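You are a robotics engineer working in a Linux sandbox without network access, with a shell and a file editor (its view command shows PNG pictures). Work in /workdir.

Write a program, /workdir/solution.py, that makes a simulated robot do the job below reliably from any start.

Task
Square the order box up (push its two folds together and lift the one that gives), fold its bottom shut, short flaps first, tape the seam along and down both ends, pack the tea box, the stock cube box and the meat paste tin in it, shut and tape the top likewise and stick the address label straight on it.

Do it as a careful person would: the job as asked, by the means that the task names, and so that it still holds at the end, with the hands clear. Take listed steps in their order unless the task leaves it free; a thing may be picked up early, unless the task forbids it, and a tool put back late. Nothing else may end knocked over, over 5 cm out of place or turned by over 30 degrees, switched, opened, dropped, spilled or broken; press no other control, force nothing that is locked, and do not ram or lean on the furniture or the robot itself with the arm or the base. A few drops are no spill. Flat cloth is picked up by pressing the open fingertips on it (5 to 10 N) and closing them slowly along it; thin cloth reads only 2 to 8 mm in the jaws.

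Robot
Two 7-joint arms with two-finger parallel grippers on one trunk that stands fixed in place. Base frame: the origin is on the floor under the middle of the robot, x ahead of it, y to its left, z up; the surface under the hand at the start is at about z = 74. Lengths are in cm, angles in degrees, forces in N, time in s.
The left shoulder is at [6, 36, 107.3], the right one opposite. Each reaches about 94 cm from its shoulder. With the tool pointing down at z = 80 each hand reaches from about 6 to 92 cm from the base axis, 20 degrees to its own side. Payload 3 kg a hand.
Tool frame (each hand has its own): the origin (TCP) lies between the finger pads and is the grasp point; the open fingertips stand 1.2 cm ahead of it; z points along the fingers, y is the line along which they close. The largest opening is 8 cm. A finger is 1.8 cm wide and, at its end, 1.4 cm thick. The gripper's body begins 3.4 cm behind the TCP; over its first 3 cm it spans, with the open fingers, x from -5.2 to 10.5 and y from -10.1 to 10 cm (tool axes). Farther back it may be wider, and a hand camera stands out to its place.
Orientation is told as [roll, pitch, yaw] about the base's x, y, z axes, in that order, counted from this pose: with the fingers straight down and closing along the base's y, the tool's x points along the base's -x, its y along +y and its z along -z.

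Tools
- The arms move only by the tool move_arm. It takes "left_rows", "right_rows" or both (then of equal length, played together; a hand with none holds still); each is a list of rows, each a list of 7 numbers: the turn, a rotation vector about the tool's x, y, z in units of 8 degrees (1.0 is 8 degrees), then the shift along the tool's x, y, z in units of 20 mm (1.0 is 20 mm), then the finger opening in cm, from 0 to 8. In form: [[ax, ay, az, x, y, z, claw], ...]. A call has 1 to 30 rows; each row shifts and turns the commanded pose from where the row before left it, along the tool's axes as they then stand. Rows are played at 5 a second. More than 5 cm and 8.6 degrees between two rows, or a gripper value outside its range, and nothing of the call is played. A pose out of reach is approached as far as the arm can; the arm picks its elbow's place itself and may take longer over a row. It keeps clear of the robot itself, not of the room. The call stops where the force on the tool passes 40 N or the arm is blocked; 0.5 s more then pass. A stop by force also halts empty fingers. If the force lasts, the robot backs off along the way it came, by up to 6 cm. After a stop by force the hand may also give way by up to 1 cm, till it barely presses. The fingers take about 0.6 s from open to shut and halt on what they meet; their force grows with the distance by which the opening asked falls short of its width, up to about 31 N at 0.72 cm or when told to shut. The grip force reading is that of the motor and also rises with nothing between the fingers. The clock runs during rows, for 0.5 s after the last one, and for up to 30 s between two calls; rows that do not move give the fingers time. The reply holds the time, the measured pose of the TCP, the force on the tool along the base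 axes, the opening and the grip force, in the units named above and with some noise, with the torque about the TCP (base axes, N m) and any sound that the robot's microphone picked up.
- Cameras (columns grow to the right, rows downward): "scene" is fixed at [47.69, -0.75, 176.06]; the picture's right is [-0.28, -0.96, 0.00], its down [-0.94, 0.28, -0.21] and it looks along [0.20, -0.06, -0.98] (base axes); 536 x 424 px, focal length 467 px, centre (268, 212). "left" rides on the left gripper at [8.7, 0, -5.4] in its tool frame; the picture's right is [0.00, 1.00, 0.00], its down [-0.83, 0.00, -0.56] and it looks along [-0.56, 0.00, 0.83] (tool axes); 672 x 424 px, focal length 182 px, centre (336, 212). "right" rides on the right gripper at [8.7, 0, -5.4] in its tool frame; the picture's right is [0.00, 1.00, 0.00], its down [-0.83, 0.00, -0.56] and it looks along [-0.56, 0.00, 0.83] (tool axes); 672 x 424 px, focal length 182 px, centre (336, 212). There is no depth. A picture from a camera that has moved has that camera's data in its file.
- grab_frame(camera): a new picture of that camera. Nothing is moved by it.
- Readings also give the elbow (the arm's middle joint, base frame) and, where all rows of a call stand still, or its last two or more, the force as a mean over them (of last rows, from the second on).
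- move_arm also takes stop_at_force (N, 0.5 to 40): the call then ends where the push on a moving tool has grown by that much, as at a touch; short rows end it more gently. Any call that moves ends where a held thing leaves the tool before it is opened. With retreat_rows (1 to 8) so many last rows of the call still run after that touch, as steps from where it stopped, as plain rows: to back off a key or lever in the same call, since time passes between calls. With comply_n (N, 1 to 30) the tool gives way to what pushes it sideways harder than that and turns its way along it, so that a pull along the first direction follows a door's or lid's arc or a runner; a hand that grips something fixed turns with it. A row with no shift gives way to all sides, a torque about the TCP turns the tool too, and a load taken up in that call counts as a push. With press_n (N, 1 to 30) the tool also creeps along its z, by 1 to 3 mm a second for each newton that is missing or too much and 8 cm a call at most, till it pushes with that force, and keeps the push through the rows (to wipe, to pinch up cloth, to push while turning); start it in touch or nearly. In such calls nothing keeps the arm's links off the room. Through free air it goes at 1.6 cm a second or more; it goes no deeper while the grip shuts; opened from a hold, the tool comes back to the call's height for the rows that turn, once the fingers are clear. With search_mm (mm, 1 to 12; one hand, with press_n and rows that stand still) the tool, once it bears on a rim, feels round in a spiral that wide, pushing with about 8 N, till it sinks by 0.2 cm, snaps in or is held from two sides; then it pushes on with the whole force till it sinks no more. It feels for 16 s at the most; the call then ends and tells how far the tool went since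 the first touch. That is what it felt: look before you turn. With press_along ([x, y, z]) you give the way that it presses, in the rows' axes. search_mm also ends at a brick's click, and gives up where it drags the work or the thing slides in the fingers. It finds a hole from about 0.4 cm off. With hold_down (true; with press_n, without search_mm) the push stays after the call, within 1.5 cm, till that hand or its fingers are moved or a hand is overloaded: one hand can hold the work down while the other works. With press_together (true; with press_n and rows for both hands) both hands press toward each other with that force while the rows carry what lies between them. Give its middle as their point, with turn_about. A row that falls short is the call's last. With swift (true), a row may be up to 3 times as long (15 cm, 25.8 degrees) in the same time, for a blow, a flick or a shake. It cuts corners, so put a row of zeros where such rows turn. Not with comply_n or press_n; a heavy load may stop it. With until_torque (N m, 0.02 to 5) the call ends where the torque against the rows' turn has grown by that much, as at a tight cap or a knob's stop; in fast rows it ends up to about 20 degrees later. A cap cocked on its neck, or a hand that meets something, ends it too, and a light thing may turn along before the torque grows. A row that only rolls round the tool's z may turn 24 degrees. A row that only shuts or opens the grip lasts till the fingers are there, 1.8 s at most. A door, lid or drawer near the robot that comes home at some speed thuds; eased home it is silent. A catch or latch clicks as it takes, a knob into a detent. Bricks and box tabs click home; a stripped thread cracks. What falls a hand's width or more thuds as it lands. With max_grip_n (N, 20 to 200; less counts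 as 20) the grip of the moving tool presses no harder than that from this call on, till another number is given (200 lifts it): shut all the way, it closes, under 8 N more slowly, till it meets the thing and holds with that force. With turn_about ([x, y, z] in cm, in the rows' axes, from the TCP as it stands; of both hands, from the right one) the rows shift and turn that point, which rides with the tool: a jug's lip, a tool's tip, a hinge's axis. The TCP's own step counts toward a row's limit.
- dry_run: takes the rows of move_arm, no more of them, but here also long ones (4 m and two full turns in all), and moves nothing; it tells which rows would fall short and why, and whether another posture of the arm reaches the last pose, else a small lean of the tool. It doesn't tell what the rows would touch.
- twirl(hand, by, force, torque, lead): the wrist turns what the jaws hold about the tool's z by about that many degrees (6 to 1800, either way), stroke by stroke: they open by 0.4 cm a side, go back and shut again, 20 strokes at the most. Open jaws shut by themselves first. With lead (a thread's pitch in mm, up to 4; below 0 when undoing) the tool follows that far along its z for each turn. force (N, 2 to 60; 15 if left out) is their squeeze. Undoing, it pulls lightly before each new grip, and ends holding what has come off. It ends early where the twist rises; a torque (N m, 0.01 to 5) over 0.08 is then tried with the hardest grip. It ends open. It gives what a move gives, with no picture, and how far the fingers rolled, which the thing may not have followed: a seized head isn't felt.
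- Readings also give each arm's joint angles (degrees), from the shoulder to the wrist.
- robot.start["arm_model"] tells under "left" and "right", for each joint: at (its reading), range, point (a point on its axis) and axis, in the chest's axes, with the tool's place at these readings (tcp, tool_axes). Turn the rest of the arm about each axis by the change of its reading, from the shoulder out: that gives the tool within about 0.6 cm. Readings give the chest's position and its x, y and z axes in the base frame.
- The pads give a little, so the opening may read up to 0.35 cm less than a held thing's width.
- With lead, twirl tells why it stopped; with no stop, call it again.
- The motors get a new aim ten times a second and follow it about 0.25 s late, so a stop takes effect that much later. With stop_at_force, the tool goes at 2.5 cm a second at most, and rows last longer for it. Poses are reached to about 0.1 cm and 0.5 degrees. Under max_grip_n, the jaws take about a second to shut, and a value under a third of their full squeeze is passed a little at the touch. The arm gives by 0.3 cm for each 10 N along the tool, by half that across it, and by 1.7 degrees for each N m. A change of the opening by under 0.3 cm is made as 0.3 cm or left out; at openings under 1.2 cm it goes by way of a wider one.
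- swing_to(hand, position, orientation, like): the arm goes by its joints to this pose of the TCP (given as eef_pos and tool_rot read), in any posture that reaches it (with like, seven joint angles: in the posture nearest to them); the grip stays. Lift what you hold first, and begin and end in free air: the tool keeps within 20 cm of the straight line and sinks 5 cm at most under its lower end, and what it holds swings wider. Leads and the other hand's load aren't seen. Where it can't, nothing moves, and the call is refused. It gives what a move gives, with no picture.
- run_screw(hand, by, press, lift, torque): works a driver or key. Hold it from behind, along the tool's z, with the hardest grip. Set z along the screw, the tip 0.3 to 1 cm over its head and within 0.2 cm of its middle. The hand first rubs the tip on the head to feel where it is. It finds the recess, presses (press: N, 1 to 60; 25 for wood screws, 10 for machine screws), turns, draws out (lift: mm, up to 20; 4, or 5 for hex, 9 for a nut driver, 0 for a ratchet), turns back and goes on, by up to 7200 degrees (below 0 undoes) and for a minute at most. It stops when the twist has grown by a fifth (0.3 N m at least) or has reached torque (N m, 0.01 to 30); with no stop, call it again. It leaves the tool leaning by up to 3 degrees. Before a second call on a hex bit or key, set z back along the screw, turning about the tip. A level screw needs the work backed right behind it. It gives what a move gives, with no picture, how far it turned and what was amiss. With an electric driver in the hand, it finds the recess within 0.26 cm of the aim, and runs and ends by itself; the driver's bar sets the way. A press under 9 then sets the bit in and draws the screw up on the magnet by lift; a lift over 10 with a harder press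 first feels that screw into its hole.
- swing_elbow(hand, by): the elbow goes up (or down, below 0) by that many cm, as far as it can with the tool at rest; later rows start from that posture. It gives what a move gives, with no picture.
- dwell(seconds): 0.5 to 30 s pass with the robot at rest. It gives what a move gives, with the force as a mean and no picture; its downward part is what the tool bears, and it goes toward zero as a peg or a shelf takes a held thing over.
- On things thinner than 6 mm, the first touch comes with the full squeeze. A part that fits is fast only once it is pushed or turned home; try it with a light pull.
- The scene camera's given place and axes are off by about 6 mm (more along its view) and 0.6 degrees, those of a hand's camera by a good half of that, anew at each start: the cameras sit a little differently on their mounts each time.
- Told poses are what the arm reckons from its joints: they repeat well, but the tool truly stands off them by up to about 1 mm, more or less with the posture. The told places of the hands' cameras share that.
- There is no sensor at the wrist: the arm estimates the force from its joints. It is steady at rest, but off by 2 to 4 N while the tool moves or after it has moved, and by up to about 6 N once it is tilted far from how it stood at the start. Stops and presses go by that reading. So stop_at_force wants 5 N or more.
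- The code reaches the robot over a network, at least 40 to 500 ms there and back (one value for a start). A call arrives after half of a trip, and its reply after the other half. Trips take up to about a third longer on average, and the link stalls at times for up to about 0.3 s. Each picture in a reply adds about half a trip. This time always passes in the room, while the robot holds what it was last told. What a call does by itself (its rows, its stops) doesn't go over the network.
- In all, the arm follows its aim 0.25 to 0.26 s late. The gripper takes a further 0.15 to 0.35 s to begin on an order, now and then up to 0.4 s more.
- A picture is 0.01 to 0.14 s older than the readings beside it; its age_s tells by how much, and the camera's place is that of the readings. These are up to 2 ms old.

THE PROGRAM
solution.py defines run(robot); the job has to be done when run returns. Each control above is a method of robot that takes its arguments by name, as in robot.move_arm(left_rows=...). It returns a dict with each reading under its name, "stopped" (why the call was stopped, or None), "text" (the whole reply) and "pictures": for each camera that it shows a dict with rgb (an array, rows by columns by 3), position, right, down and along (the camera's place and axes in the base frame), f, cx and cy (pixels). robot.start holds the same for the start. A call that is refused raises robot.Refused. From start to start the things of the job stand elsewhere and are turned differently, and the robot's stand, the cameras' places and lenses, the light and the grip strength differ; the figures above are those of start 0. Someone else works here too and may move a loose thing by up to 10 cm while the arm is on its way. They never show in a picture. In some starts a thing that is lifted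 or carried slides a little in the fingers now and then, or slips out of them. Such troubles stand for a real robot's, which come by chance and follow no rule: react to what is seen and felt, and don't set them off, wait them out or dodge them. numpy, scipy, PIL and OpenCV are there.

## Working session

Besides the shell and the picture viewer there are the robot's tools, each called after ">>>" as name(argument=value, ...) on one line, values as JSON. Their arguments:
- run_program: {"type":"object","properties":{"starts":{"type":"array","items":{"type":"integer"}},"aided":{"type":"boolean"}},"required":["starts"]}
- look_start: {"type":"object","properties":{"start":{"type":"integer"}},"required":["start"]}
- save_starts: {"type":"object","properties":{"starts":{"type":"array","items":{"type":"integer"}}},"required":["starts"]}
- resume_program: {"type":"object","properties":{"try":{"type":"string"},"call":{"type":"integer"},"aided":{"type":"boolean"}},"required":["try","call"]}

Start 0 reads:
clock: 0.0
left_eef_pos: [57.79, 23.2, 103.29]
left_tool_rot: [0.0, 0.0, 0.0]
left_wrist_force: [0.0, 0.0, 0.0]
left_torque: [0.0, 0.0, 0.0]
left_width: 8.01
left_grasp_force: 0.1
left_joint angles: [8.5, -0.1, 5.4, 124.5, 0.0, 55.6, 13.9]
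left_elbow: [13.98, 33.99, 138.91]
right_eef_pos: [53.38, -28.2, 108.77]
right_tool_rot: [0.0, 0.0, 0.0]
right_wrist_force: [0.0, 0.0, 0.0]
right_torque: [0.0, 0.0, 0.0]
right_width: 8.01
right_grasp_force: 0.0
right_joint angles: [4.6, -12.3, 4.6, 129.8, 1.1, 62.5, 8.5]
right_elbow: [7.3, -35.21, 139.89]
chest position: [0.0, 0.01, 107.3]
chest axes: [[1.0, 0.0, 0.0], [0.0, 1.0, 0.0], [0.0, 0.0, 1.0]]
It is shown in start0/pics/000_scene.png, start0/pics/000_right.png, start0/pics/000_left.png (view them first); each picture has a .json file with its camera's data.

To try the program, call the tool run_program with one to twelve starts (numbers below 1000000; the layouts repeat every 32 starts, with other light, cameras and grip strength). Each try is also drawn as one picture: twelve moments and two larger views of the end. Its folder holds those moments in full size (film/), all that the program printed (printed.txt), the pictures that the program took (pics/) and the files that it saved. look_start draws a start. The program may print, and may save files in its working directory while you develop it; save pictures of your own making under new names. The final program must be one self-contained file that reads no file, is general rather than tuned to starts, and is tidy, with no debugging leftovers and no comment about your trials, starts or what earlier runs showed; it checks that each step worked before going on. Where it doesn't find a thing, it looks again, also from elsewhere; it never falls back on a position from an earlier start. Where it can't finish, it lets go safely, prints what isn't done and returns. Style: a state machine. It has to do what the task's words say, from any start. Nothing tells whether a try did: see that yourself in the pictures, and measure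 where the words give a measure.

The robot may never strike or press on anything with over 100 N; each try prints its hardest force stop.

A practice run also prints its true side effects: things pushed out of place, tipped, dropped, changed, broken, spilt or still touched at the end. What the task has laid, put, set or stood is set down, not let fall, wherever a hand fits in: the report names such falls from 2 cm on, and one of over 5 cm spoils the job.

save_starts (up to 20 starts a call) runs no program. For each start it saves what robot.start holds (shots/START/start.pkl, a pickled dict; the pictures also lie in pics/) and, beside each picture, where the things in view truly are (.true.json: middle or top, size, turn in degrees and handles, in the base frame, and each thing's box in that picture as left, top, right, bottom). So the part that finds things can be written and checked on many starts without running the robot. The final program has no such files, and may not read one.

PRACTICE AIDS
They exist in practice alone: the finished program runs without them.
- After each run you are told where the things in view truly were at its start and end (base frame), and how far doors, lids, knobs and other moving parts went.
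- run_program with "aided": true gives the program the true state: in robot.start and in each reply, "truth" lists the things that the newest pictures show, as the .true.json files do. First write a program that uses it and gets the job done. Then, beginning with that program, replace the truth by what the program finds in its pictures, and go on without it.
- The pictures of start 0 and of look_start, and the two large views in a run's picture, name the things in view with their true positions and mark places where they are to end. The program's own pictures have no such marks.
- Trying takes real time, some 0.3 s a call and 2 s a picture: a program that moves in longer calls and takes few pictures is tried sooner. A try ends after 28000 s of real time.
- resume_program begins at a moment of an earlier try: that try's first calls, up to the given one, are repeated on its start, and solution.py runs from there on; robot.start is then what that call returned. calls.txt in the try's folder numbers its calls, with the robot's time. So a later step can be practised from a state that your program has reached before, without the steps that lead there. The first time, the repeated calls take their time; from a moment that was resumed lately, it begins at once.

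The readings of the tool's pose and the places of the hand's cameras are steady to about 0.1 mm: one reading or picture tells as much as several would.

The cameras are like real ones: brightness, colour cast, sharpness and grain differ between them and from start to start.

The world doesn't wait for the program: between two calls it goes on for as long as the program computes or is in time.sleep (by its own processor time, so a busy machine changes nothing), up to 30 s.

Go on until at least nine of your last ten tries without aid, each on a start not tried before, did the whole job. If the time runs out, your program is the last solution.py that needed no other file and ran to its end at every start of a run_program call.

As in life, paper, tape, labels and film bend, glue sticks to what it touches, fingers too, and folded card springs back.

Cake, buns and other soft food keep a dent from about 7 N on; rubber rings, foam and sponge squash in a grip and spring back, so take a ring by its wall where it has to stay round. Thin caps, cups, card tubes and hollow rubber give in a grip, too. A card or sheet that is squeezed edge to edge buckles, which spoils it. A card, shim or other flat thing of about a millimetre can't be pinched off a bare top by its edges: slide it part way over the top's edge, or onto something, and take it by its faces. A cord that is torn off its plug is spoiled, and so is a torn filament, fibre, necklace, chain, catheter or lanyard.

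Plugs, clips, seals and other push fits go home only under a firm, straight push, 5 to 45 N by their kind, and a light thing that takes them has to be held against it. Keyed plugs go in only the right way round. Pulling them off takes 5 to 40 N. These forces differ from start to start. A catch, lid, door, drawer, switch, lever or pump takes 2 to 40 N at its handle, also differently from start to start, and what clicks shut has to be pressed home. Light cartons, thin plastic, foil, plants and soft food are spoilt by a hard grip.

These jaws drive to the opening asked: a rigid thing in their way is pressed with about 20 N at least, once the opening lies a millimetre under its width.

```bash
cd /workdir; ls -laR . | head -50; cat start0/pics/*.json; nproc; free -g; python3 -V
```

```text
.:
total 16
drwxr-xr-x  4 agent agent 4096 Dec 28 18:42 .
drwxr-xr-x 22 root  root  4096 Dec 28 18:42 ..
drwxr-xr-x  2 agent agent 4096 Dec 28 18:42 pics
drwxr-xr-x  3 agent agent 4096 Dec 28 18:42 start0

./pics:
total 8
drwxr-xr-x 2 agent agent 4096 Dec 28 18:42 .
drwxr-xr-x 4 agent agent 4096 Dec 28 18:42 ..

./start0:
total 12
drwxr-xr-x 3 agent agent 4096 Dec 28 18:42 .
drwxr-xr-x 4 agent agent 4096 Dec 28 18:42 ..
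drwxr-xr-x 2 agent agent 4096 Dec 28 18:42 pics

./start0/pics:
total 1092
drwxr-xr-x 2 agent agent   4096 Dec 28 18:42 .
drwxr-xr-x 3 agent agent   4096 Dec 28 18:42 ..
-rw-r--r-- 1 agent agent    194 Jan  1  1970 000_left.json
-rw-r--r-- 1 agent agent 369303 Jan  1  1970 000_left.png
-rw-r--r-- 1 agent agent    194 Jan  1  1970 000_right.json
-rw-r--r-- 1 agent agent 341399 Jan  1  1970 000_right.png
-rw-r--r-- 1 agent agent    196 Jan  1  1970 000_scene.json
-rw-r--r-- 1 agent agent 378091 Jan  1  1970 000_scene.png
{"position": [49.16, 23.27, 108.55], "right": [0.0022, 1.0, 0.0006], "down": [0.8273, -0.0022, 0.5617], "along": [0.5617, -0.0007, -0.8273], "f": 182.1, "cx": 336.0, "cy": 212.0, "age_s": 0.028}{"position": [44.66, -28.21, 114.2], "right": [0.0018, 1.0, 0.0008], "down": [0.8273, -0.0019, 0.5617], "along": [0.5617, -0.0003, -0.8273], "f": 182.1, "cx": 336.0, "cy": 212.0, "age_s": 0.024}{"position": [47.69, -0.75, 176.06], "right": [-0.2813, -0.9596, 0.0], "down": [-0.9386, 0.2751, -0.208], "along": [0.1996, -0.0585, -0.9781], "f": 466.6, "cx": 268.0, "cy": 212.0, "age_s": 0.048}2
               total        used        free      shared  buff/cache   available
Mem:               3           0           3           0           0           3
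Swap:              0           0           0
Python 3.13.15
```

View /workdir/start0/pics/000_scene.png

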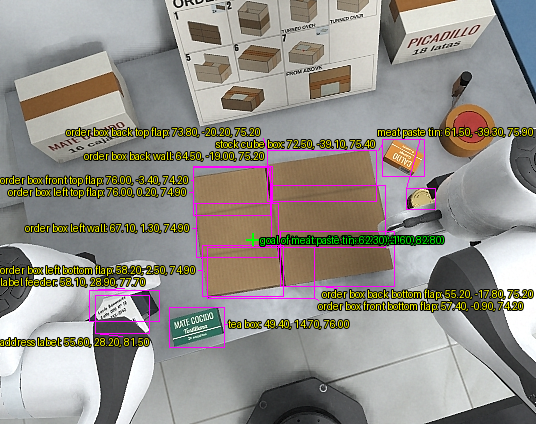

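View /workdir/start0/pics/000_right.png

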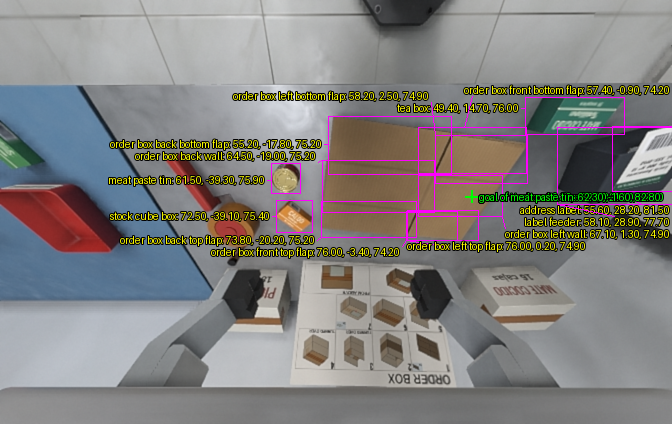

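View /workdir/start0/pics/000_left.png

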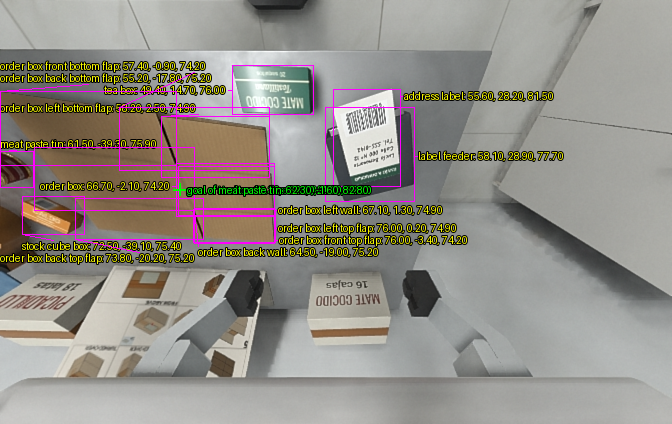

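>>> save_starts(starts=[0,1,2,3,4,5,6,7,8,9,10,11,12,13,14,15])

```text
shots/0: start.pkl, pics/000_scene.true.json, pics/000_right.true.json, pics/000_left.true.json
shots/1: start.pkl, pics/000_scene.true.json, pics/000_right.true.json, pics/000_left.true.json
shots/2: start.pkl, pics/000_scene.true.json, pics/000_right.true.json, pics/000_left.true.json
shots/3: start.pkl, pics/000_scene.true.json, pics/000_right.true.json, pics/000_left.true.json
shots/4: start.pkl, pics/000_scene.true.json, pics/000_right.true.json, pics/000_left.true.json
shots/5: start.pkl, pics/000_scene.true.json, pics/000_right.true.json, pics/000_left.true.json
shots/6: start.pkl, pics/000_scene.true.json, pics/000_right.true.json, pics/000_left.true.json
shots/7: start.pkl, pics/000_scene.true.json, pics/000_right.true.json, pics/000_left.true.json
shots/8: start.pkl, pics/000_scene.true.json, pics/000_right.true.json, pics/000_left.true.json
shots/9: start.pkl, pics/000_scene.true.json, pics/000_right.true.json, pics/000_left.true.json
shots/10: start.pkl, pics/000_scene.true.json, pics/000_right.true.json, pics/000_left.true.json
shots/11: start.pkl, pics/000_scene.true.json, pics/000_right.true.json, pics/000_left.true.json
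shots/12: start.pkl, pics/000_scene.true.json, pics/000_right.true.json, pics/000_left.true.json
shots/13: start.pkl, pics/000_scene.true.json, pics/000_right.true.json, pics/000_left.true.json
shots/14: start.pkl, pics/000_scene.true.json, pics/000_right.true.json, pics/000_left.true.json
shots/15: start.pkl, pics/000_scene.true.json, pics/000_right.true.json, pics/000_left.true.json
```

>>> save_starts(starts=[16,17,18,19,20,21,22,23,24,25,26,27,28,29,30,31])

```text
shots/16: start.pkl, pics/000_scene.true.json, pics/000_right.true.json, pics/000_left.true.json
shots/17: start.pkl, pics/000_scene.true.json, pics/000_right.true.json, pics/000_left.true.json
shots/18: start.pkl, pics/000_scene.true.json, pics/000_right.true.json, pics/000_left.true.json
shots/19: start.pkl, pics/000_scene.true.json, pics/000_right.true.json, pics/000_left.true.json
shots/20: start.pkl, pics/000_scene.true.json, pics/000_right.true.json, pics/000_left.true.json
shots/21: start.pkl, pics/000_scene.true.json, pics/000_right.true.json, pics/000_left.true.json
shots/22: start.pkl, pics/000_scene.true.json, pics/000_right.true.json, pics/000_left.true.json
shots/23: start.pkl, pics/000_scene.true.json, pics/000_right.true.json, pics/000_left.true.json
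shots/24: start.pkl, pics/000_scene.true.json, pics/000_right.true.json, pics/000_left.true.json
shots/25: start.pkl, pics/000_scene.true.json, pics/000_right.true.json, pics/000_left.true.json
shots/26: start.pkl, pics/000_scene.true.json, pics/000_right.true.json, pics/000_left.true.json
shots/27: start.pkl, pics/000_scene.true.json, pics/000_right.true.json, pics/000_left.true.json
shots/28: start.pkl, pics/000_scene.true.json, pics/000_right.true.json, pics/000_left.true.json
shots/29: start.pkl, pics/000_scene.true.json, pics/000_right.true.json, pics/000_left.true.json
shots/30: start.pkl, pics/000_scene.true.json, pics/000_right.true.json, pics/000_left.true.json
shots/31: start.pkl, pics/000_scene.true.json, pics/000_right.true.json, pics/000_left.true.json
```

```bash
cd /workdir; ls -R shots/0; cat shots/0/pics/000_scene.true.json; echo; python3 -c "
import pickle
d=pickle.load(open('shots/0/start.pkl','rb'))
for k,v in d.items():
    if k=='pictures':
        for c,p in v.items(): print(c,{a:(b.shape if hasattr(b,'shape') and b.ndim>1 else b) for a,b in p.items()})
    else: print(k,v)
"; pip list 2>/dev/null
```

```text
shots/0:
pics
start.pkl

shots/0/pics:
000_left.json
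000_left.png
000_left.true.json
000_right.json
000_right.png
000_right.true.json
000_scene.json
000_scene.png
000_scene.true.json
{"time_s": 0.0, "things": [{"name": "order box", "centre": [66.7, -2.1, 74.2], "size": [24.0, 10.1, 0.4], "yaw": -97.0, "tilt": 0, "foot_top_z": [74.0, 74.3]}, {"name": "tea box", "centre": [49.4, 14.7, 76.0], "size": [10.0, 5.5, 4.0], "yaw": -91.0, "tilt": 0, "foot_top_z": [74.0, 78.0], "box": [169, 307, 224, 347]}, {"name": "order box inside", "top": [62.3, -1.6, 82.8], "size": [22.8, 15.8], "yaw": -97.0}, {"name": "stock cube box", "centre": [72.5, -39.1, 75.4], "size": [7.5, 4.8, 2.8], "yaw": 44.0, "tilt": 0, "foot_top_z": [74.0, 76.8], "box": [382, 139, 424, 176]}, {"name": "meat paste tin", "centre": [61.5, -39.3, 75.9], "size": [5.4, 5.4, 3.8], "yaw": 168.0, "tilt": 0, "foot_top_z": [74.0, 77.8], "box": [406, 188, 435, 209]}, {"name": "address label", "centre": [55.6, 28.2, 81.5], "size": [7.6, 11.4, 0.0], "yaw": -74.0, "tilt": 0, "foot_top_z": [81.4, 81.6], "box": [95, 295, 149, 333]}, {"name": "label feeder", "centre": [58.1, 28.9, 77.7], "size": [12.0, 11.8, 7.5], "yaw": -74.0, "tilt": 0, "foot_top_z": [74.0, 81.5], "box": [89, 290, 159, 321]}, {"name": "order box left bottom flap", "centre": [58.2, 2.5, 74.9], "handles": [[54.4, 0.2, 75.0]], "moves": "turns", "axis": [-0.13, -0.99, 0.03], "pivot": [62.5, 1.9, 74.9], "now": 0.0, "shut_open": [90.0, 0.0], "box": [202, 245, 283, 296]}, {"name": "order box back bottom flap", "centre": [55.2, -17.8, 75.2], "handles": [[51.2, -21.2, 75.2]], "moves": "turns", "axis": [-0.13, -0.99, 0.0], "pivot": [59.5, -18.3, 75.2], "now": 0.0, "shut_open": [90.0, 0.0], "box": [280, 231, 394, 286]}, {"name": "order box back wall", "centre": [64.5, -19.0, 75.2], "moves": "turns", "axis": [-0.99, 0.13, 0.0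], "pivot": [62.9, -30.9, 75.0], "now": 178.0, "shut_open": [90.0, 0.0], "box": [271, 185, 385, 247]}, {"name": "order box left wall", "centre": [67.1, 1.3, 74.9], "moves": "turns", "axis": [-0.99, 0.13, 0.0], "pivot": [66.0, -7.1, 75.0], "now": 2.0, "shut_open": [90.0, 0.0], "box": [196, 203, 278, 257]}, {"name": "order box front bottom flap", "centre": [57.4, -0.9, 74.2], "handles": [[54.4, 3.4, 74.2]], "moves": "turns", "axis": [0.13, 0.99, 0.0], "pivot": [61.7, -1.5, 74.2], "now": 0.0, "shut_open": [90.0, 0.0], "box": [207, 247, 314, 298]}, {"name": "order box back top flap", "centre": [73.8, -20.2, 75.2], "handles": [[77.2, -20.6, 75.2]], "moves": "turns", "axis": [0.13, 0.99, 0.0], "pivot": [69.5, -19.6, 75.2], "now": 0.0, "shut_open": [90.0, 0.0], "box": [267, 150, 376, 201]}, {"name": "order box left top flap", "centre": [76.0, 0.2, 74.9], "handles": [[79.5, -0.3, 74.9]], "moves": "turns", "axis": [0.13, 0.99, -0.03], "pivot": [71.8, 0.7, 74.9], "now": 0.0, "shut_open": [90.0, 0.0], "box": [193, 167, 270, 215]}, {"name": "order box front top flap", "centre": [76.0, -3.4, 74.2], "handles": [[79.4, -3.8, 74.2]], "moves": "turns", "axis": [-0.13, -0.99, 0.0], "pivot": [71.7, -2.8, 74.2], "now": 0.0, "shut_open": [90.0, 0.0], "box": [193, 166, 272, 203]}]}
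stopped None
text clock: 0.0
left_eef_pos: [57.79, 23.2, 103.29]
left_tool_rot: [0.0, 0.0, 0.0]
left_wrist_force: [0.0, 0.0, 0.0]
left_torque: [0.0, 0.0, 0.0]
left_width: 8.01
left_grasp_force: 0.1
left_joint angles: [8.5, -0.1, 5.4, 124.5, 0.0, 55.6, 13.9]
left_elbow: [13.98, 33.99, 138.91]
right_eef_pos: [53.38, -28.2, 108.77]
right_tool_rot: [0.0, 0.0, 0.0]
right_wrist_force: [0.0, 0.0, 0.0]
right_torque: [0.0, 0.0, 0.0]
right_width: 8.01
right_grasp_force: 0.0
right_joint angles: [4.6, -12.3, 4.6, 129.8, 1.1, 62.5, 8.5]
right_elbow: [7.3, -35.21, 139.89]
chest position: [0.0, 0.01, 107.3]
chest axes: [[1.0, 0.0, 0.0], [0.0, 1.0, 0.0], [0.0, 0.0, 1.0]]
clock 0.0
left_eef_pos [57.79, 23.2, 103.29]
left_tool_rot [0.0, 0.0, 0.0]
left_wrist_force [0.0, 0.0, 0.0]
left_torque [0.0, 0.0, 0.0]
left_width 8.01
left_grasp_force 0.1
left_joint angles [8.5, -0.1, 5.4, 124.5, 0.0, 55.6, 13.9]
left_elbow [13.98, 33.99, 138.91]
right_eef_pos [53.38, -28.2, 108.77]
right_tool_rot [0.0, 0.0, 0.0]
right_wrist_force [0.0, 0.0, 0.0]
right_torque [0.0, 0.0, 0.0]
right_width 8.01
right_grasp_force 0.0
right_joint angles [4.6, -12.3, 4.6, 129.8, 1.1, 62.5, 8.5]
right_elbow [7.3, -35.21, 139.89]
chest position [0.0, 0.01, 107.3]
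chest axes [[1.0, 0.0, 0.0], [0.0, 1.0, 0.0], [0.0, 0.0, 1.0]]
scene {'position': array([ 47.69,  -0.75, 176.06]), 'right': array([-0.2813, -0.9596,  0.    ]), 'down': array([-0.9386,  0.2751, -0.208 ]), 'along': array([ 0.1996, -0.0585, -0.9781]), 'f': 466.6, 'cx': 268.0, 'cy': 212.0, 'age_s': 0.048, 'rgb': (424, 536, 3)}
right {'position': array([ 44.66, -28.21, 114.2 ]), 'right': array([1.8e-03, 1.0e+00, 8.0e-04]), 'down': array([ 0.8273, -0.0019,  0.5617]), 'along': array([ 5.617e-01, -3.000e-04, -8.273e-01]), 'f': 182.1, 'cx': 336.0, 'cy': 212.0, 'age_s': 0.024, 'rgb': (424, 672, 3)}
left {'position': array([ 49.16,  23.27, 108.55]), 'right': array([2.2e-03, 1.0e+00, 6.0e-04]), 'down': array([ 0.8273, -0.0022,  0.5617]), 'along': array([ 5.617e-01, -7.000e-04, -8.273e-01]), 'f': 182.1, 'cx': 336.0, 'cy': 212.0, 'age_s': 0.028, 'rgb': (424, 672, 3)}
arm_model {'left': {'at': [8.53, -0.05, 5.35, 124.5, 0.01, 55.56, 13.86], 'range': [[-164.0, 164.0], [-99.0, 99.0], [-164.0, 164.0], [6.0, 174.0], [-164.0, 164.0], [-33.0, 179.0], [-209.0, 119.0]], 'point': [[6.0, 36.0, 0.0], [6.0, 36.0, 0.0], [5.97, 36.0, 31.6], [13.98, 34.02, 31.61], [49.25, 25.31, 16.69], [49.25, 25.31, 16.69], [57.79, 23.2, 5.99]], 'axis': [[0.0, 0.0, -1.0], [0.1484, 0.9889, 0.0], [0.0009, -0.0001, -1.0], [0.24, 0.9708, 0.0001], [-0.8005, 0.1978, 0.5657], [0.2399, 0.9708, -0.0001], [0.0002, 0.0001, 1.0]], 'slides': [False, False, False, False, False, False, False], 'tcp': [57.79, 23.19, -4.01], 'tool_axes': [[-1.0, 0.0003, 0.0002], [0.0003, 1.0, -0.0001], [-0.0002, -0.0001, -1.0]]}, 'right': {'at': [4.56, -12.27, 4.56, 129.78, 1.11, 62.48, 8.49], 'range': [[-164.0, 164.0], [-99.0, 99.0], [-164.0, 164.0], [6.0, 174.0], [-164.0, 164.0], [-33.0, 179.0], [-209.0, 119.0]], 'point': [[6.0, -36.0, 0.0], [6.0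, -36.0, 0.0], [-0.69, -36.53, 30.88], [7.26, -35.24, 32.63], [44.69, -29.48, 22.18], [44.69, -29.48, 22.18], [53.39, -28.18, 11.48]], 'axis': [[0.0, 0.0, 1.0], [-0.0796, 0.9968, 0.0], [-0.2118, -0.0169, 0.9772], [-0.1567, 0.9875, -0.0169], [0.8769, 0.1313, -0.4624], [-0.1479, 0.989, 0.0004], [-0.0004, 0.0003, -1.0]], 'slides': [False, False, False, False, False, False, False], 'tcp': [53.38, -28.17, 1.48], 'tool_axes': [[-1.0, -0.0001, 0.0004], [-0.0001, 1.0, 0.0003], [-0.0004, 0.0003, -1.0]]}}
```

```bash
cd /workdir; mkdir -p v; python3 -c "
from PIL import Image
im=Image.open('shots/0/pics/000_scene.png'); im.resize((536*3,424*3),Image.LANCZOS).save('v/a.png')
im=Image.open('shots/0/pics/000_right.png'); im.resize((672*2,424*2),Image.LANCZOS).save('v/b.png')
im=Image.open('shots/0/pics/000_left.png'); im.resize((672*2,424*2),Image.LANCZOS).save('v/c.png')
W=Image.new('RGB',(536*4,424*4))
for i in range(16):
    W.paste(Image.open(f'shots/{i}/pics/000_scene.png'),((i%4)*536,(i//4)*424))
W.save('v/m0.png')
for i in range(16):
    W.paste(Image.open(f'shots/{i+16}/pics/000_scene.png'),((i%4)*536,(i//4)*424))
W.save('v/m1.png')
"; python3 -c "import numpy,scipy,cv2,PIL;print(numpy.__version__,scipy.__version__,cv2.__version__,PIL.__version__)"; python3 -c "import matplotlib" ; python3 -c "import mujoco"
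```

```text
2.3.5 1.16.1 4.12.0 12.3.0Traceback (most recent call last):
  File "<string>", line 1, in <module>
    import matplotlib
ModuleNotFoundError: No module named 'matplotlib'
```

View /workdir/v/a.png

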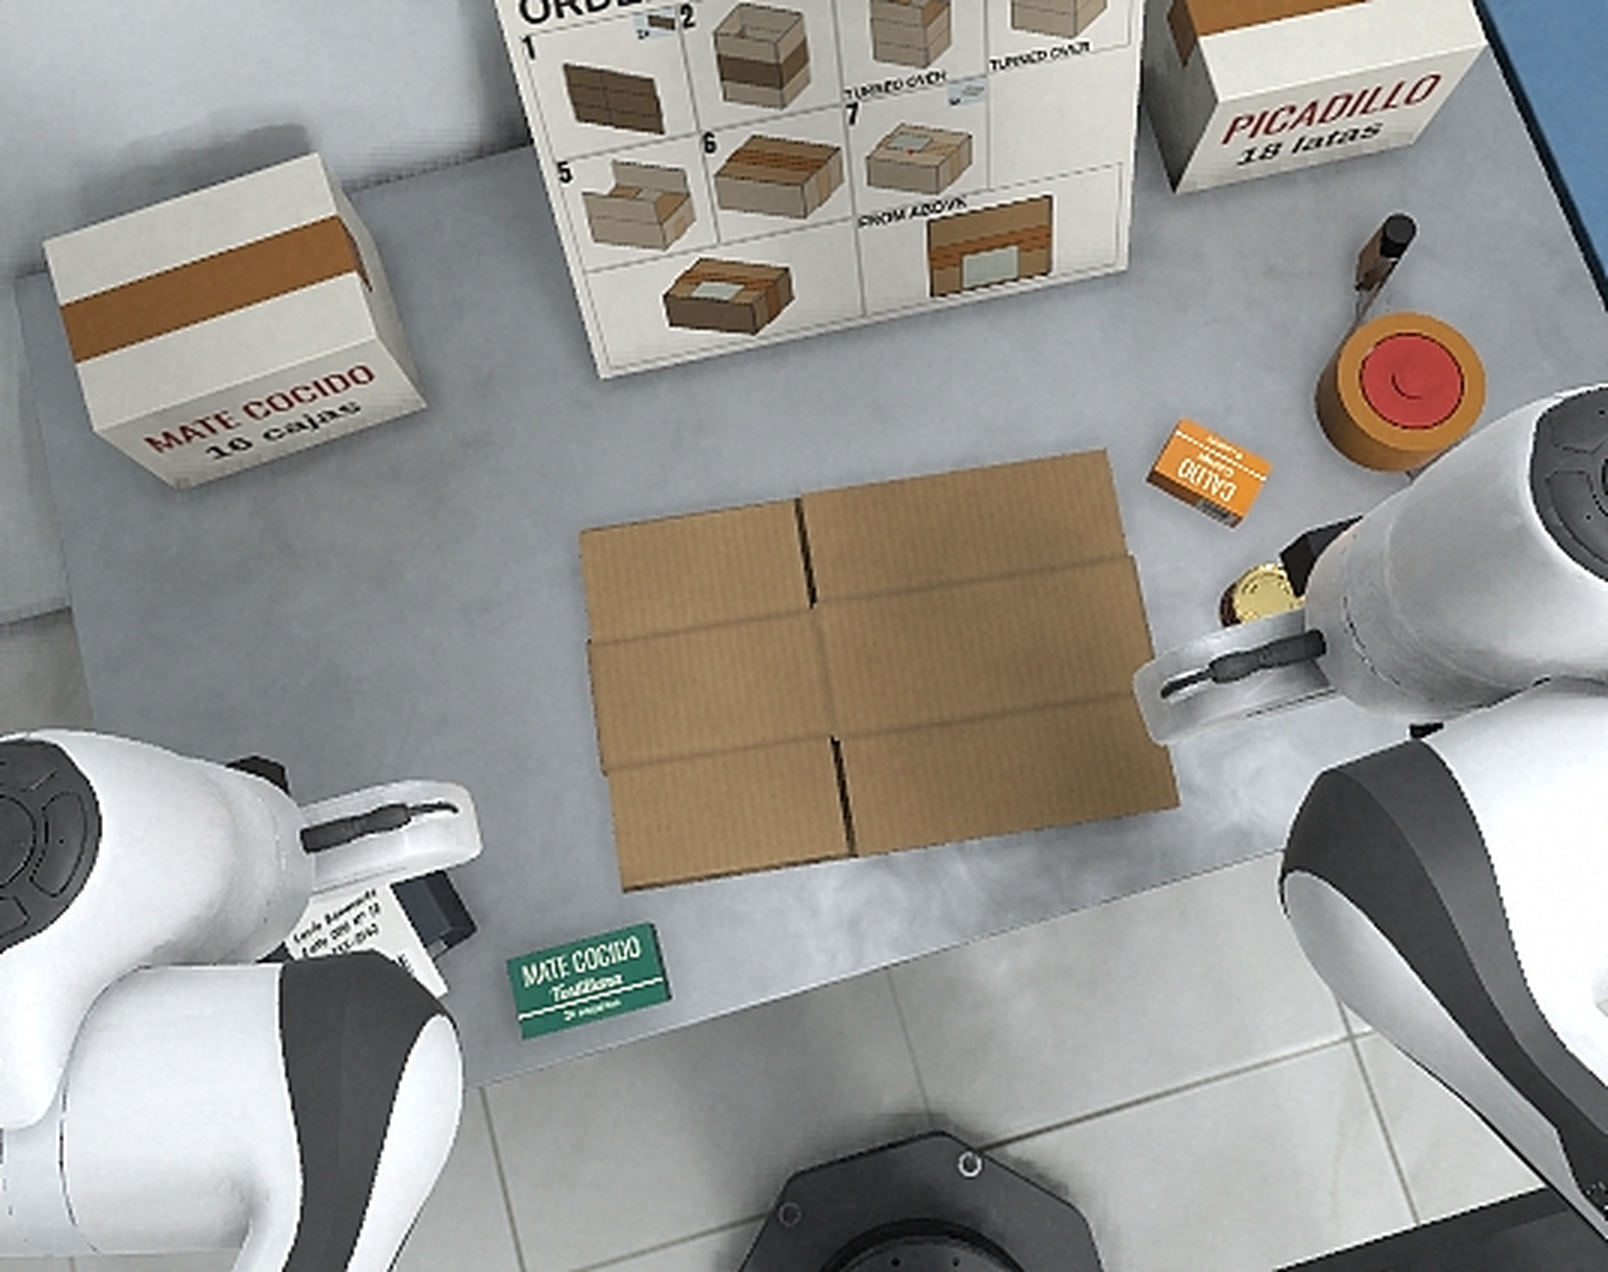

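View /workdir/v/m0.png

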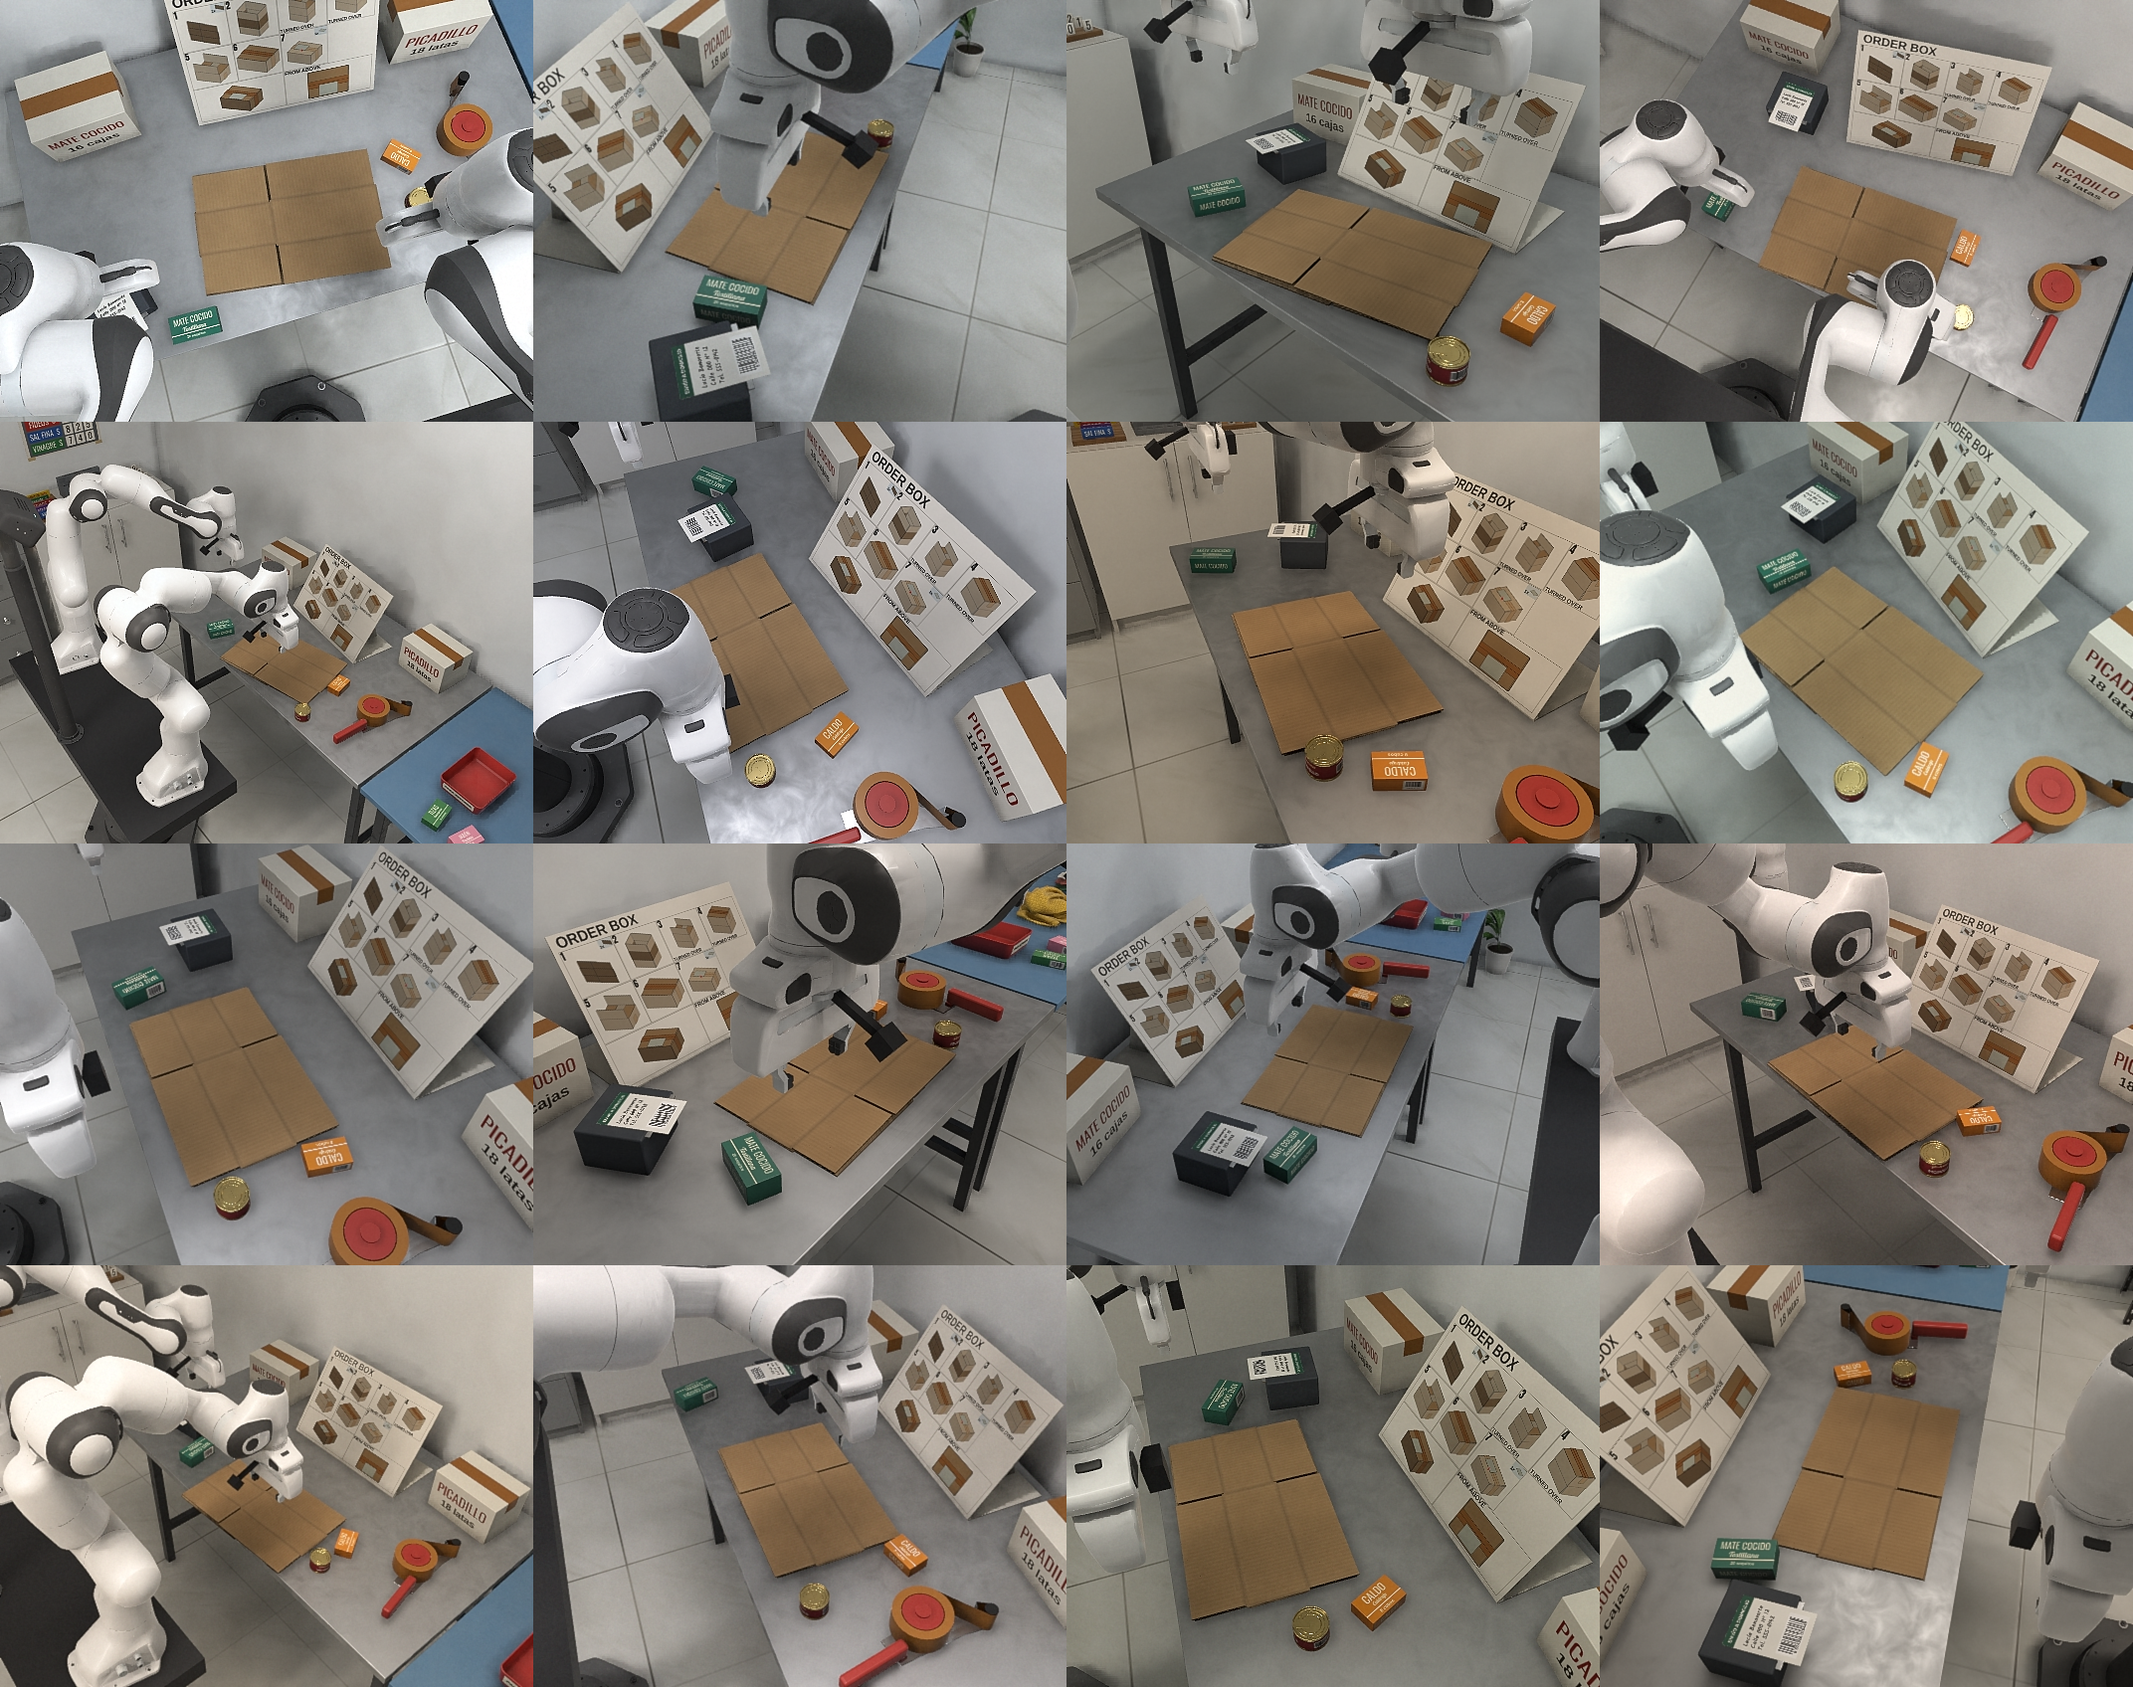

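```bash
cd /workdir; python3 -c "
import json,pickle
import numpy as np
names=set()
for i in range(32):
    T={}
    for c in ['scene','left','right']:
        for t in json.load(open(f'shots/{i}/pics/000_{c}.true.json'))['things']: T[t['name']]=t
    names|=set(T)
    d=pickle.load(open(f'shots/{i}/start.pkl','rb'))
    s=f'{i:2d} '
    for n in ['order box','tea box','stock cube box','meat paste tin','address label','tape gun','tape dispenser']:
        if n in T: t=T[n]; s+=f\"{n[:4]} {t['centre'][0]:.0f},{t['centre'][1]:.0f},{t['centre'][2]:.1f} {t['yaw']:.0f}|\"
    print(s, T['order box']['size'], d['chest position'])
print(names)
for n in ['tea box','stock cube box','meat paste tin','address label','label feeder','order box inside']:
    S=set()
    for i in range(32):
        for c in ['scene','left','right']:
            for t in json.load(open(f'shots/{i}/pics/000_{c}.true.json'))['things']:
                if t['name']==n: S.add(tuple(t['size']))
    print(n,S)
"; python3 -c "import mujoco; print(mujoco.__version__)"
```

```text
 0 orde 67,-2,74.2 -97|tea  49,15,76.0 -91|stoc 72,-39,75.4 44|meat 62,-39,75.9 168|addr 56,28,81.5 -74| [24.0, 10.1, 0.4] [0.0, 0.01, 107.3]
 1 orde 73,4,74.2 -93|tea  72,21,76.0 -172|stoc 83,-31,75.4 -84|meat 61,-29,75.9 -83|addr 67,34,81.5 -52| [24.0, 10.1, 0.4] [-0.01, -0.0, 107.31]
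 2 orde 66,4,74.2 -78|tea  62,26,76.0 -25|stoc 71,-35,75.4 -179|meat 56,-31,75.9 -151|addr 80,27,81.5 -104| [24.0, 10.1, 0.4] [-0.01, 0.01, 107.3]
3.10.0Traceback (most recent call last):
  File "<string>", line 14, in <module>
    print(s, T['order box']['size'], d['chest position'])
             ~^^^^^^^^^^^^^
KeyError: 'order box'
```

```bash
cd /workdir; cat > tab.py <<'E'
import json,pickle
import numpy as np
names=set()
for i in range(32):
    T={}
    for c in ['scene','left','right']:
        for t in json.load(open(f'shots/{i}/pics/000_{c}.true.json'))['things']: T[t['name']]=t
    names|=set(T)
    d=pickle.load(open(f'shots/{i}/start.pkl','rb'))
    s=f'{i:2d} '
    for n in ['order box back wall','tea box','stock cube box','meat paste tin','address label','tape gun','tape dispenser']:
        if n in T: t=T[n]; s+=f"{n[:4]} {t['centre'][0]:.0f},{t['centre'][1]:.0f},{t['centre'][2]:.1f} {t.get('yaw',0):.0f}|"
    print(s, T['order box inside'].get('yaw') if 'order box inside' in T else None)
print(names)
for n in ['order box','tea box','stock cube box','meat paste tin','address label','label feeder','order box inside']:
    S=set()
    for i in range(32):
        for c in ['scene','left','right']:
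            for t in json.load(open(f'shots/{i}/pics/000_{c}.true.json'))['things']:
                if t['name']==n: S.add(tuple(t['size']))
    print(n,S)
E
python3 tab.py
```

```text
 0 orde 64,-19,75.2 0|tea  49,15,76.0 -91|stoc 72,-39,75.4 44|meat 62,-39,75.9 168|addr 56,28,81.5 -74| -97.0
 1 orde 72,-13,75.2 0|tea  72,21,76.0 -172|stoc 83,-31,75.4 -84|meat 61,-29,75.9 -83|addr 67,34,81.5 -52| -93.0
 2 orde 69,-13,75.2 0|tea  62,26,76.0 -25|stoc 71,-35,75.4 -179|meat 56,-31,75.9 -151|addr 80,27,81.5 -104| -78.0
 3 orde 61,-22,75.2 0|tea  54,20,76.0 1|stoc 70,-37,75.4 3|meat 54,-42,75.9 104|addr 81,16,81.5 -84| -84.0
 4 orde 64,-25,75.2 0|tea  54,12,76.0 -19|stoc 69,-40,75.4 12|meat 50,-42,75.9 -101|addr 74,17,81.5 -88| -77.0
 5 orde 73,-13,75.2 0|tea  77,41,76.0 133|stoc 82,-30,75.4 27|meat 67,-32,75.9 -68|addr 72,25,81.5 -78| -81.0
 6 orde 63,-8,75.2 0|tea  53,44,76.0 -25|stoc 62,-28,75.4 156|meat 53,-22,75.9 -85|addr 72,41,81.5 -117| -94.0
 7 orde 72,-26,75.2 0|tea  72,9,76.0 -6|stoc 66,-43,75.4 24|meat 55,-37,75.9 -89|addr 86,18,81.5 -82| -83.0
 8 orde 74,-28,75.2 0|tea  65,10,76.0 -168|stoc 82,-44,75.4 167|meat 65,-44,75.9 93|addr 80,18,81.5 -90| -90.0
 9 orde 70,-11,75.2 0|tea  64,26,76.0 160|stoc 81,-26,75.4 6|meat 61,-27,75.9 -90|addr 81,32,81.5 -59| -87.0
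10 orde 64,-18,75.2 0|tea  60,22,76.0 -101|stoc 66,-36,75.4 -4|meat 55,-36,75.9 -54|addr 70,28,81.5 -90| -90.0
11 orde 63,-20,75.2 0|tea  62,28,76.0 120|stoc 71,-36,75.4 149|meat 56,-38,75.9 -24|addr 75,22,81.5 -112| -91.0
12 orde 57,-29,75.2 0|tea  55,10,76.0 -171|stoc 65,-46,75.4 30|meat 55,-46,75.9 -16|addr 61,23,81.5 -80| -85.0
13 orde 68,-8,75.2 0|tea  55,43,76.0 -164|stoc 80,-24,75.4 -77|meat 60,-28,75.9 -90|addr 74,38,81.5 -90| -90.0
14 orde 66,-4,75.2 0|tea  66,33,76.0 -123|stoc 80,-22,75.4 24|meat 69,-23,75.9 -109|addr 79,35,81.5 -98| -92.0
15 orde 74,-12,75.2 0|tea  89,21,76.0 -167|stoc 85,-29,75.4 -149|meat 74,-31,75.9 -178|addr 80,33,81.5 -90| -90.0
16 orde 75,-30,75.2 0|tea  57,13,76.0 18|stoc 50,-27,75.4 -180|meat 51,-36,75.9 -25|addr 80,16,81.5 -90| -75.0
17 orde 61,-31,75.2 0|tea  60,14,76.0 -125|stoc 64,-47,75.4 10|meat 81,-43,75.9 9|addr 78,16,81.5 -109| -94.0
18 orde 69,-19,75.2 0|tea  66,17,76.0 7|stoc 80,-35,75.4 -53|meat 67,-34,75.9 91|addr 88,29,81.5 -122| -85.0
19 orde 74,-18,75.2 0|tea  66,32,76.0 -16|stoc 79,-36,75.4 12|meat 67,-35,75.9 -43|addr 80,28,81.5 -90| -90.0
20 orde 69,-28,75.2 0|tea  58,13,76.0 69|stoc 57,-47,75.4 -10|meat 49,-31,75.9 5|addr 78,19,81.5 -105| -80.0
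21 orde 68,-12,75.2 0|tea  60,36,76.0 -26|stoc 64,-29,75.4 14|meat 54,-31,75.9 51|addr 74,33,81.5 -90| -90.0
22 orde 67,-17,75.2 0|tea  78,19,76.0 -174|stoc 63,-38,75.4 0|meat 79,-36,75.9 77|addr 67,32,81.5 -61| -84.0
23 orde 68,-28,75.2 0|tea  53,9,76.0 -30|stoc 73,-46,75.4 -82|meat 59,-49,75.9 9|addr 73,10,81.5 -57| -83.0
24 orde 64,-11,75.2 0|tea  54,31,76.0 177|stoc 60,-30,75.4 -154|meat 51,-32,75.9 -87|addr 68,34,81.5 -73| -78.0
25 orde 64,-22,75.2 0|tea  67,11,76.0 17|stoc 72,-39,75.4 161|meat 54,-42,75.9 -90|addr 70,23,81.5 -90| -90.0
26 orde 64,-12,75.2 0|tea  56,26,76.0 -145|stoc 66,-32,75.4 -4|meat 56,-29,75.9 -40|addr 70,33,81.5 -90| -90.0
27 orde 69,-18,75.2 0|tea  70,24,76.0 -80|stoc 81,-36,75.4 -80|meat 65,-36,75.9 -168|addr 83,18,81.5 -56| -72.0
28 orde 66,-21,75.2 0|tea  61,26,76.0 -29|stoc 72,-38,75.4 -148|meat 57,-40,75.9 148|addr 79,20,81.5 -64| -101.0
29 orde 72,-19,75.2 0|tea  58,23,76.0 95|stoc 74,-36,75.4 -1|meat 65,-34,75.9 1|addr 68,20,81.5 -73| -90.0
30 orde 58,-17,75.2 0|tea  56,33,76.0 21|stoc 72,-34,75.4 7|meat 51,-36,75.9 -71|addr 79,20,81.5 -76| -104.0
31 orde 65,-6,75.2 0|tea  52,37,76.0 32|stoc 56,-32,75.4 10|meat 76,-29,75.9 79|addr 70,33,81.5 -90| -84.0
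{'order box left wall', 'order box front bottom flap', 'order box right top flap', 'meat paste tin', 'order box back wall', 'order box', 'label feeder', 'stock cube box', 'order box left top flap', 'address label', 'tea box', 'order box inside', 'order box right bottom flap', 'order box front top flap', 'red tape gun', 'order box back bottom flap', 'order box back top flap', 'order box right wall', 'order box leaflet', 'order box left bottom flap'}
order box {(24.0, 10.1, 0.4)}
tea box {(10.0, 5.5, 4.0)}
stock cube box {(7.5, 4.8, 2.8)}
meat paste tin {(5.4, 5.4, 3.8)}
address label {(7.6, 11.4, 0.0)}
label feeder {(12.0, 11.8, 7.5)}
order box inside {(22.8, 15.8)}
```

```bash
cd /workdir; cat > tab2.py <<'E'
import json,pickle
import numpy as np
seen=set()
for i in range(32):
    T={}
    for c in ['scene','left','right']:
        for t in json.load(open(f'shots/{i}/pics/000_{c}.true.json'))['things']: T[t['name']]=t
    if 'red tape gun' in T: 
        t=T['red tape gun']; print(i,{k:v for k,v in t.items() if k not in('name','box')})
    for n in T:
        if n not in seen and ('right' in n or 'leaflet' in n):
            seen.add(n); print(i,T[n])
E
python3 tab2.py
```

```text
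1 {'centre': [84.7, -45.1, 76.9], 'size': [30.7, 12.5, 5.8], 'yaw': 4.0, 'tilt': 0, 'foot_top_z': [74.0, 79.8], 'handles': [[75.6, -47.5, 76.9]]}
2 {'name': 'order box right bottom flap', 'centre': [61.3, -18.0, 74.5], 'handles': [[57.4, -16.0, 74.4]], 'moves': 'turns', 'axis': [-0.2, 0.98, -0.03], 'pivot': [65.5, -17.2, 74.5], 'now': -0.0, 'shut_open': [90.0, 0.0]}
2 {'name': 'order box right wall', 'centre': [70.1, -16.2, 74.5], 'moves': 'turns', 'axis': [-0.98, -0.2, 0.0], 'pivot': [68.4, -7.9, 74.3], 'now': 2.0, 'shut_open': [90.0, 0.0]}
3 {'centre': [66.1, -59.2, 76.9], 'size': [30.7, 12.5, 5.8], 'yaw': -5.0, 'tilt': 0, 'foot_top_z': [74.0, 79.8], 'handles': [[56.7, -60.2, 76.9]]}
4 {'centre': [64.8, -57.7, 76.9], 'size': [30.7, 12.5, 5.8], 'yaw': -5.0, 'tilt': 0, 'foot_top_z': [74.0, 79.8], 'handles': [[55.3, -58.7, 76.9]]}
5 {'centre': [81.8, -46.2, 76.9], 'size': [30.7, 12.5, 5.8], 'yaw': -2.0, 'tilt': 0, 'foot_top_z': [74.0, 79.8], 'handles': [[72.4, -47.6, 76.9]]}
6 {'name': 'order box right top flap', 'centre': [71.3, -11.9, 74.5], 'handles': [[74.7, -12.2, 74.5]], 'moves': 'turns', 'axis': [-0.07, -1.0, 0.03], 'pivot': [67.0, -11.6, 74.5], 'now': -0.0, 'shut_open': [90.0, 0.0]}
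6 {'name': 'order box leaflet', 'centre': [94.9, -5.9, 87.3], 'size': [42.0, 19.3, 26.5], 'yaw': -84.0, 'tilt': 0, 'foot_top_z': [74.0, 100.5], 'box': [255, 218, 488, 366]}
9 {'centre': [70.9, -40.2, 76.9], 'size': [30.7, 12.5, 5.8], 'yaw': -4.0, 'tilt': 0, 'foot_top_z': [74.0, 79.8], 'handles': [[61.5, -41.2, 76.9]]}
10 {'centre': [66.9, -50.1, 76.9], 'size': [30.7, 12.5, 5.8], 'yaw': 10.0, 'tilt': 0, 'foot_top_z': [74.0, 79.8], 'handles': [[58.0, -53.5, 76.9]]}
12 {'centre': [70.1, -64.0, 76.9], 'size': [30.7, 12.5, 5.8], 'yaw': 10.0, 'tilt': 0, 'foot_top_z': [74.0, 79.8], 'handles': [[61.2, -67.4, 76.9]]}
15 {'centre': [76.9, -45.1, 76.9], 'size': [30.7, 12.5, 5.8], 'yaw': 10.0, 'tilt': 0, 'foot_top_z': [74.0, 79.8], 'handles': [[68.0, -48.4, 76.9]]}
16 {'centre': [71.7, -57.3, 76.9], 'size': [30.7, 12.5, 5.8], 'yaw': -2.0, 'tilt': 0, 'foot_top_z': [74.0, 79.8], 'handles': [[62.3, -58.8, 76.9]]}
17 {'centre': [64.4, -64.8, 76.9], 'size': [30.7, 12.5, 5.8], 'yaw': 17.0, 'tilt': 0, 'foot_top_z': [74.0, 79.8], 'handles': [[55.9, -69.2, 76.9]]}
18 {'centre': [76.0, -54.5, 76.9], 'size': [30.7, 12.5, 5.8], 'yaw': 21.0, 'tilt': 0, 'foot_top_z': [74.0, 79.8], 'handles': [[67.8, -59.4, 76.9]]}
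21 {'centre': [71.9, -45.1, 76.9], 'size': [30.7, 12.5, 5.8], 'yaw': 10.0, 'tilt': 0, 'foot_top_z': [74.0, 79.8], 'handles': [[63.0, -48.4, 76.9]]}
22 {'centre': [68.1, -52.8, 76.9], 'size': [30.7, 12.5, 5.8], 'yaw': 19.0, 'tilt': 0, 'foot_top_z': [74.0, 79.8], 'handles': [[59.8, -57.4, 76.9]]}
23 {'centre': [67.6, -63.5, 76.9], 'size': [30.7, 12.5, 5.8], 'yaw': 13.0, 'tilt': 0, 'foot_top_z': [74.0, 79.8], 'handles': [[58.9, -67.3, 76.9]]}
24 {'centre': [70.0, -49.1, 76.9], 'size': [30.7, 12.5, 5.8], 'yaw': 26.0, 'tilt': 0, 'foot_top_z': [74.0, 79.8], 'handles': [[62.3, -54.8, 76.9]]}
25 {'centre': [66.9, -55.1, 76.9], 'size': [30.7, 12.5, 5.8], 'yaw': 10.0, 'tilt': 0, 'foot_top_z': [74.0, 79.8], 'handles': [[58.0, -58.4, 76.9]]}
28 {'centre': [72.5, -57.4, 76.9], 'size': [30.7, 12.5, 5.8], 'yaw': 9.0, 'tilt': 0, 'foot_top_z': [74.0, 79.8], 'handles': [[63.5, -60.6, 76.9]]}
29 {'centre': [77.9, -53.4, 76.9], 'size': [30.7, 12.5, 5.8], 'yaw': 9.0, 'tilt': 0, 'foot_top_z': [74.0, 79.8], 'handles': [[68.9, -56.7, 76.9]]}
31 {'centre': [66.9, -45.1, 76.9], 'size': [30.7, 12.5, 5.8], 'yaw': 10.0, 'tilt': 0, 'foot_top_z': [74.0, 79.8], 'handles': [[58.0, -48.4, 76.9]]}
```

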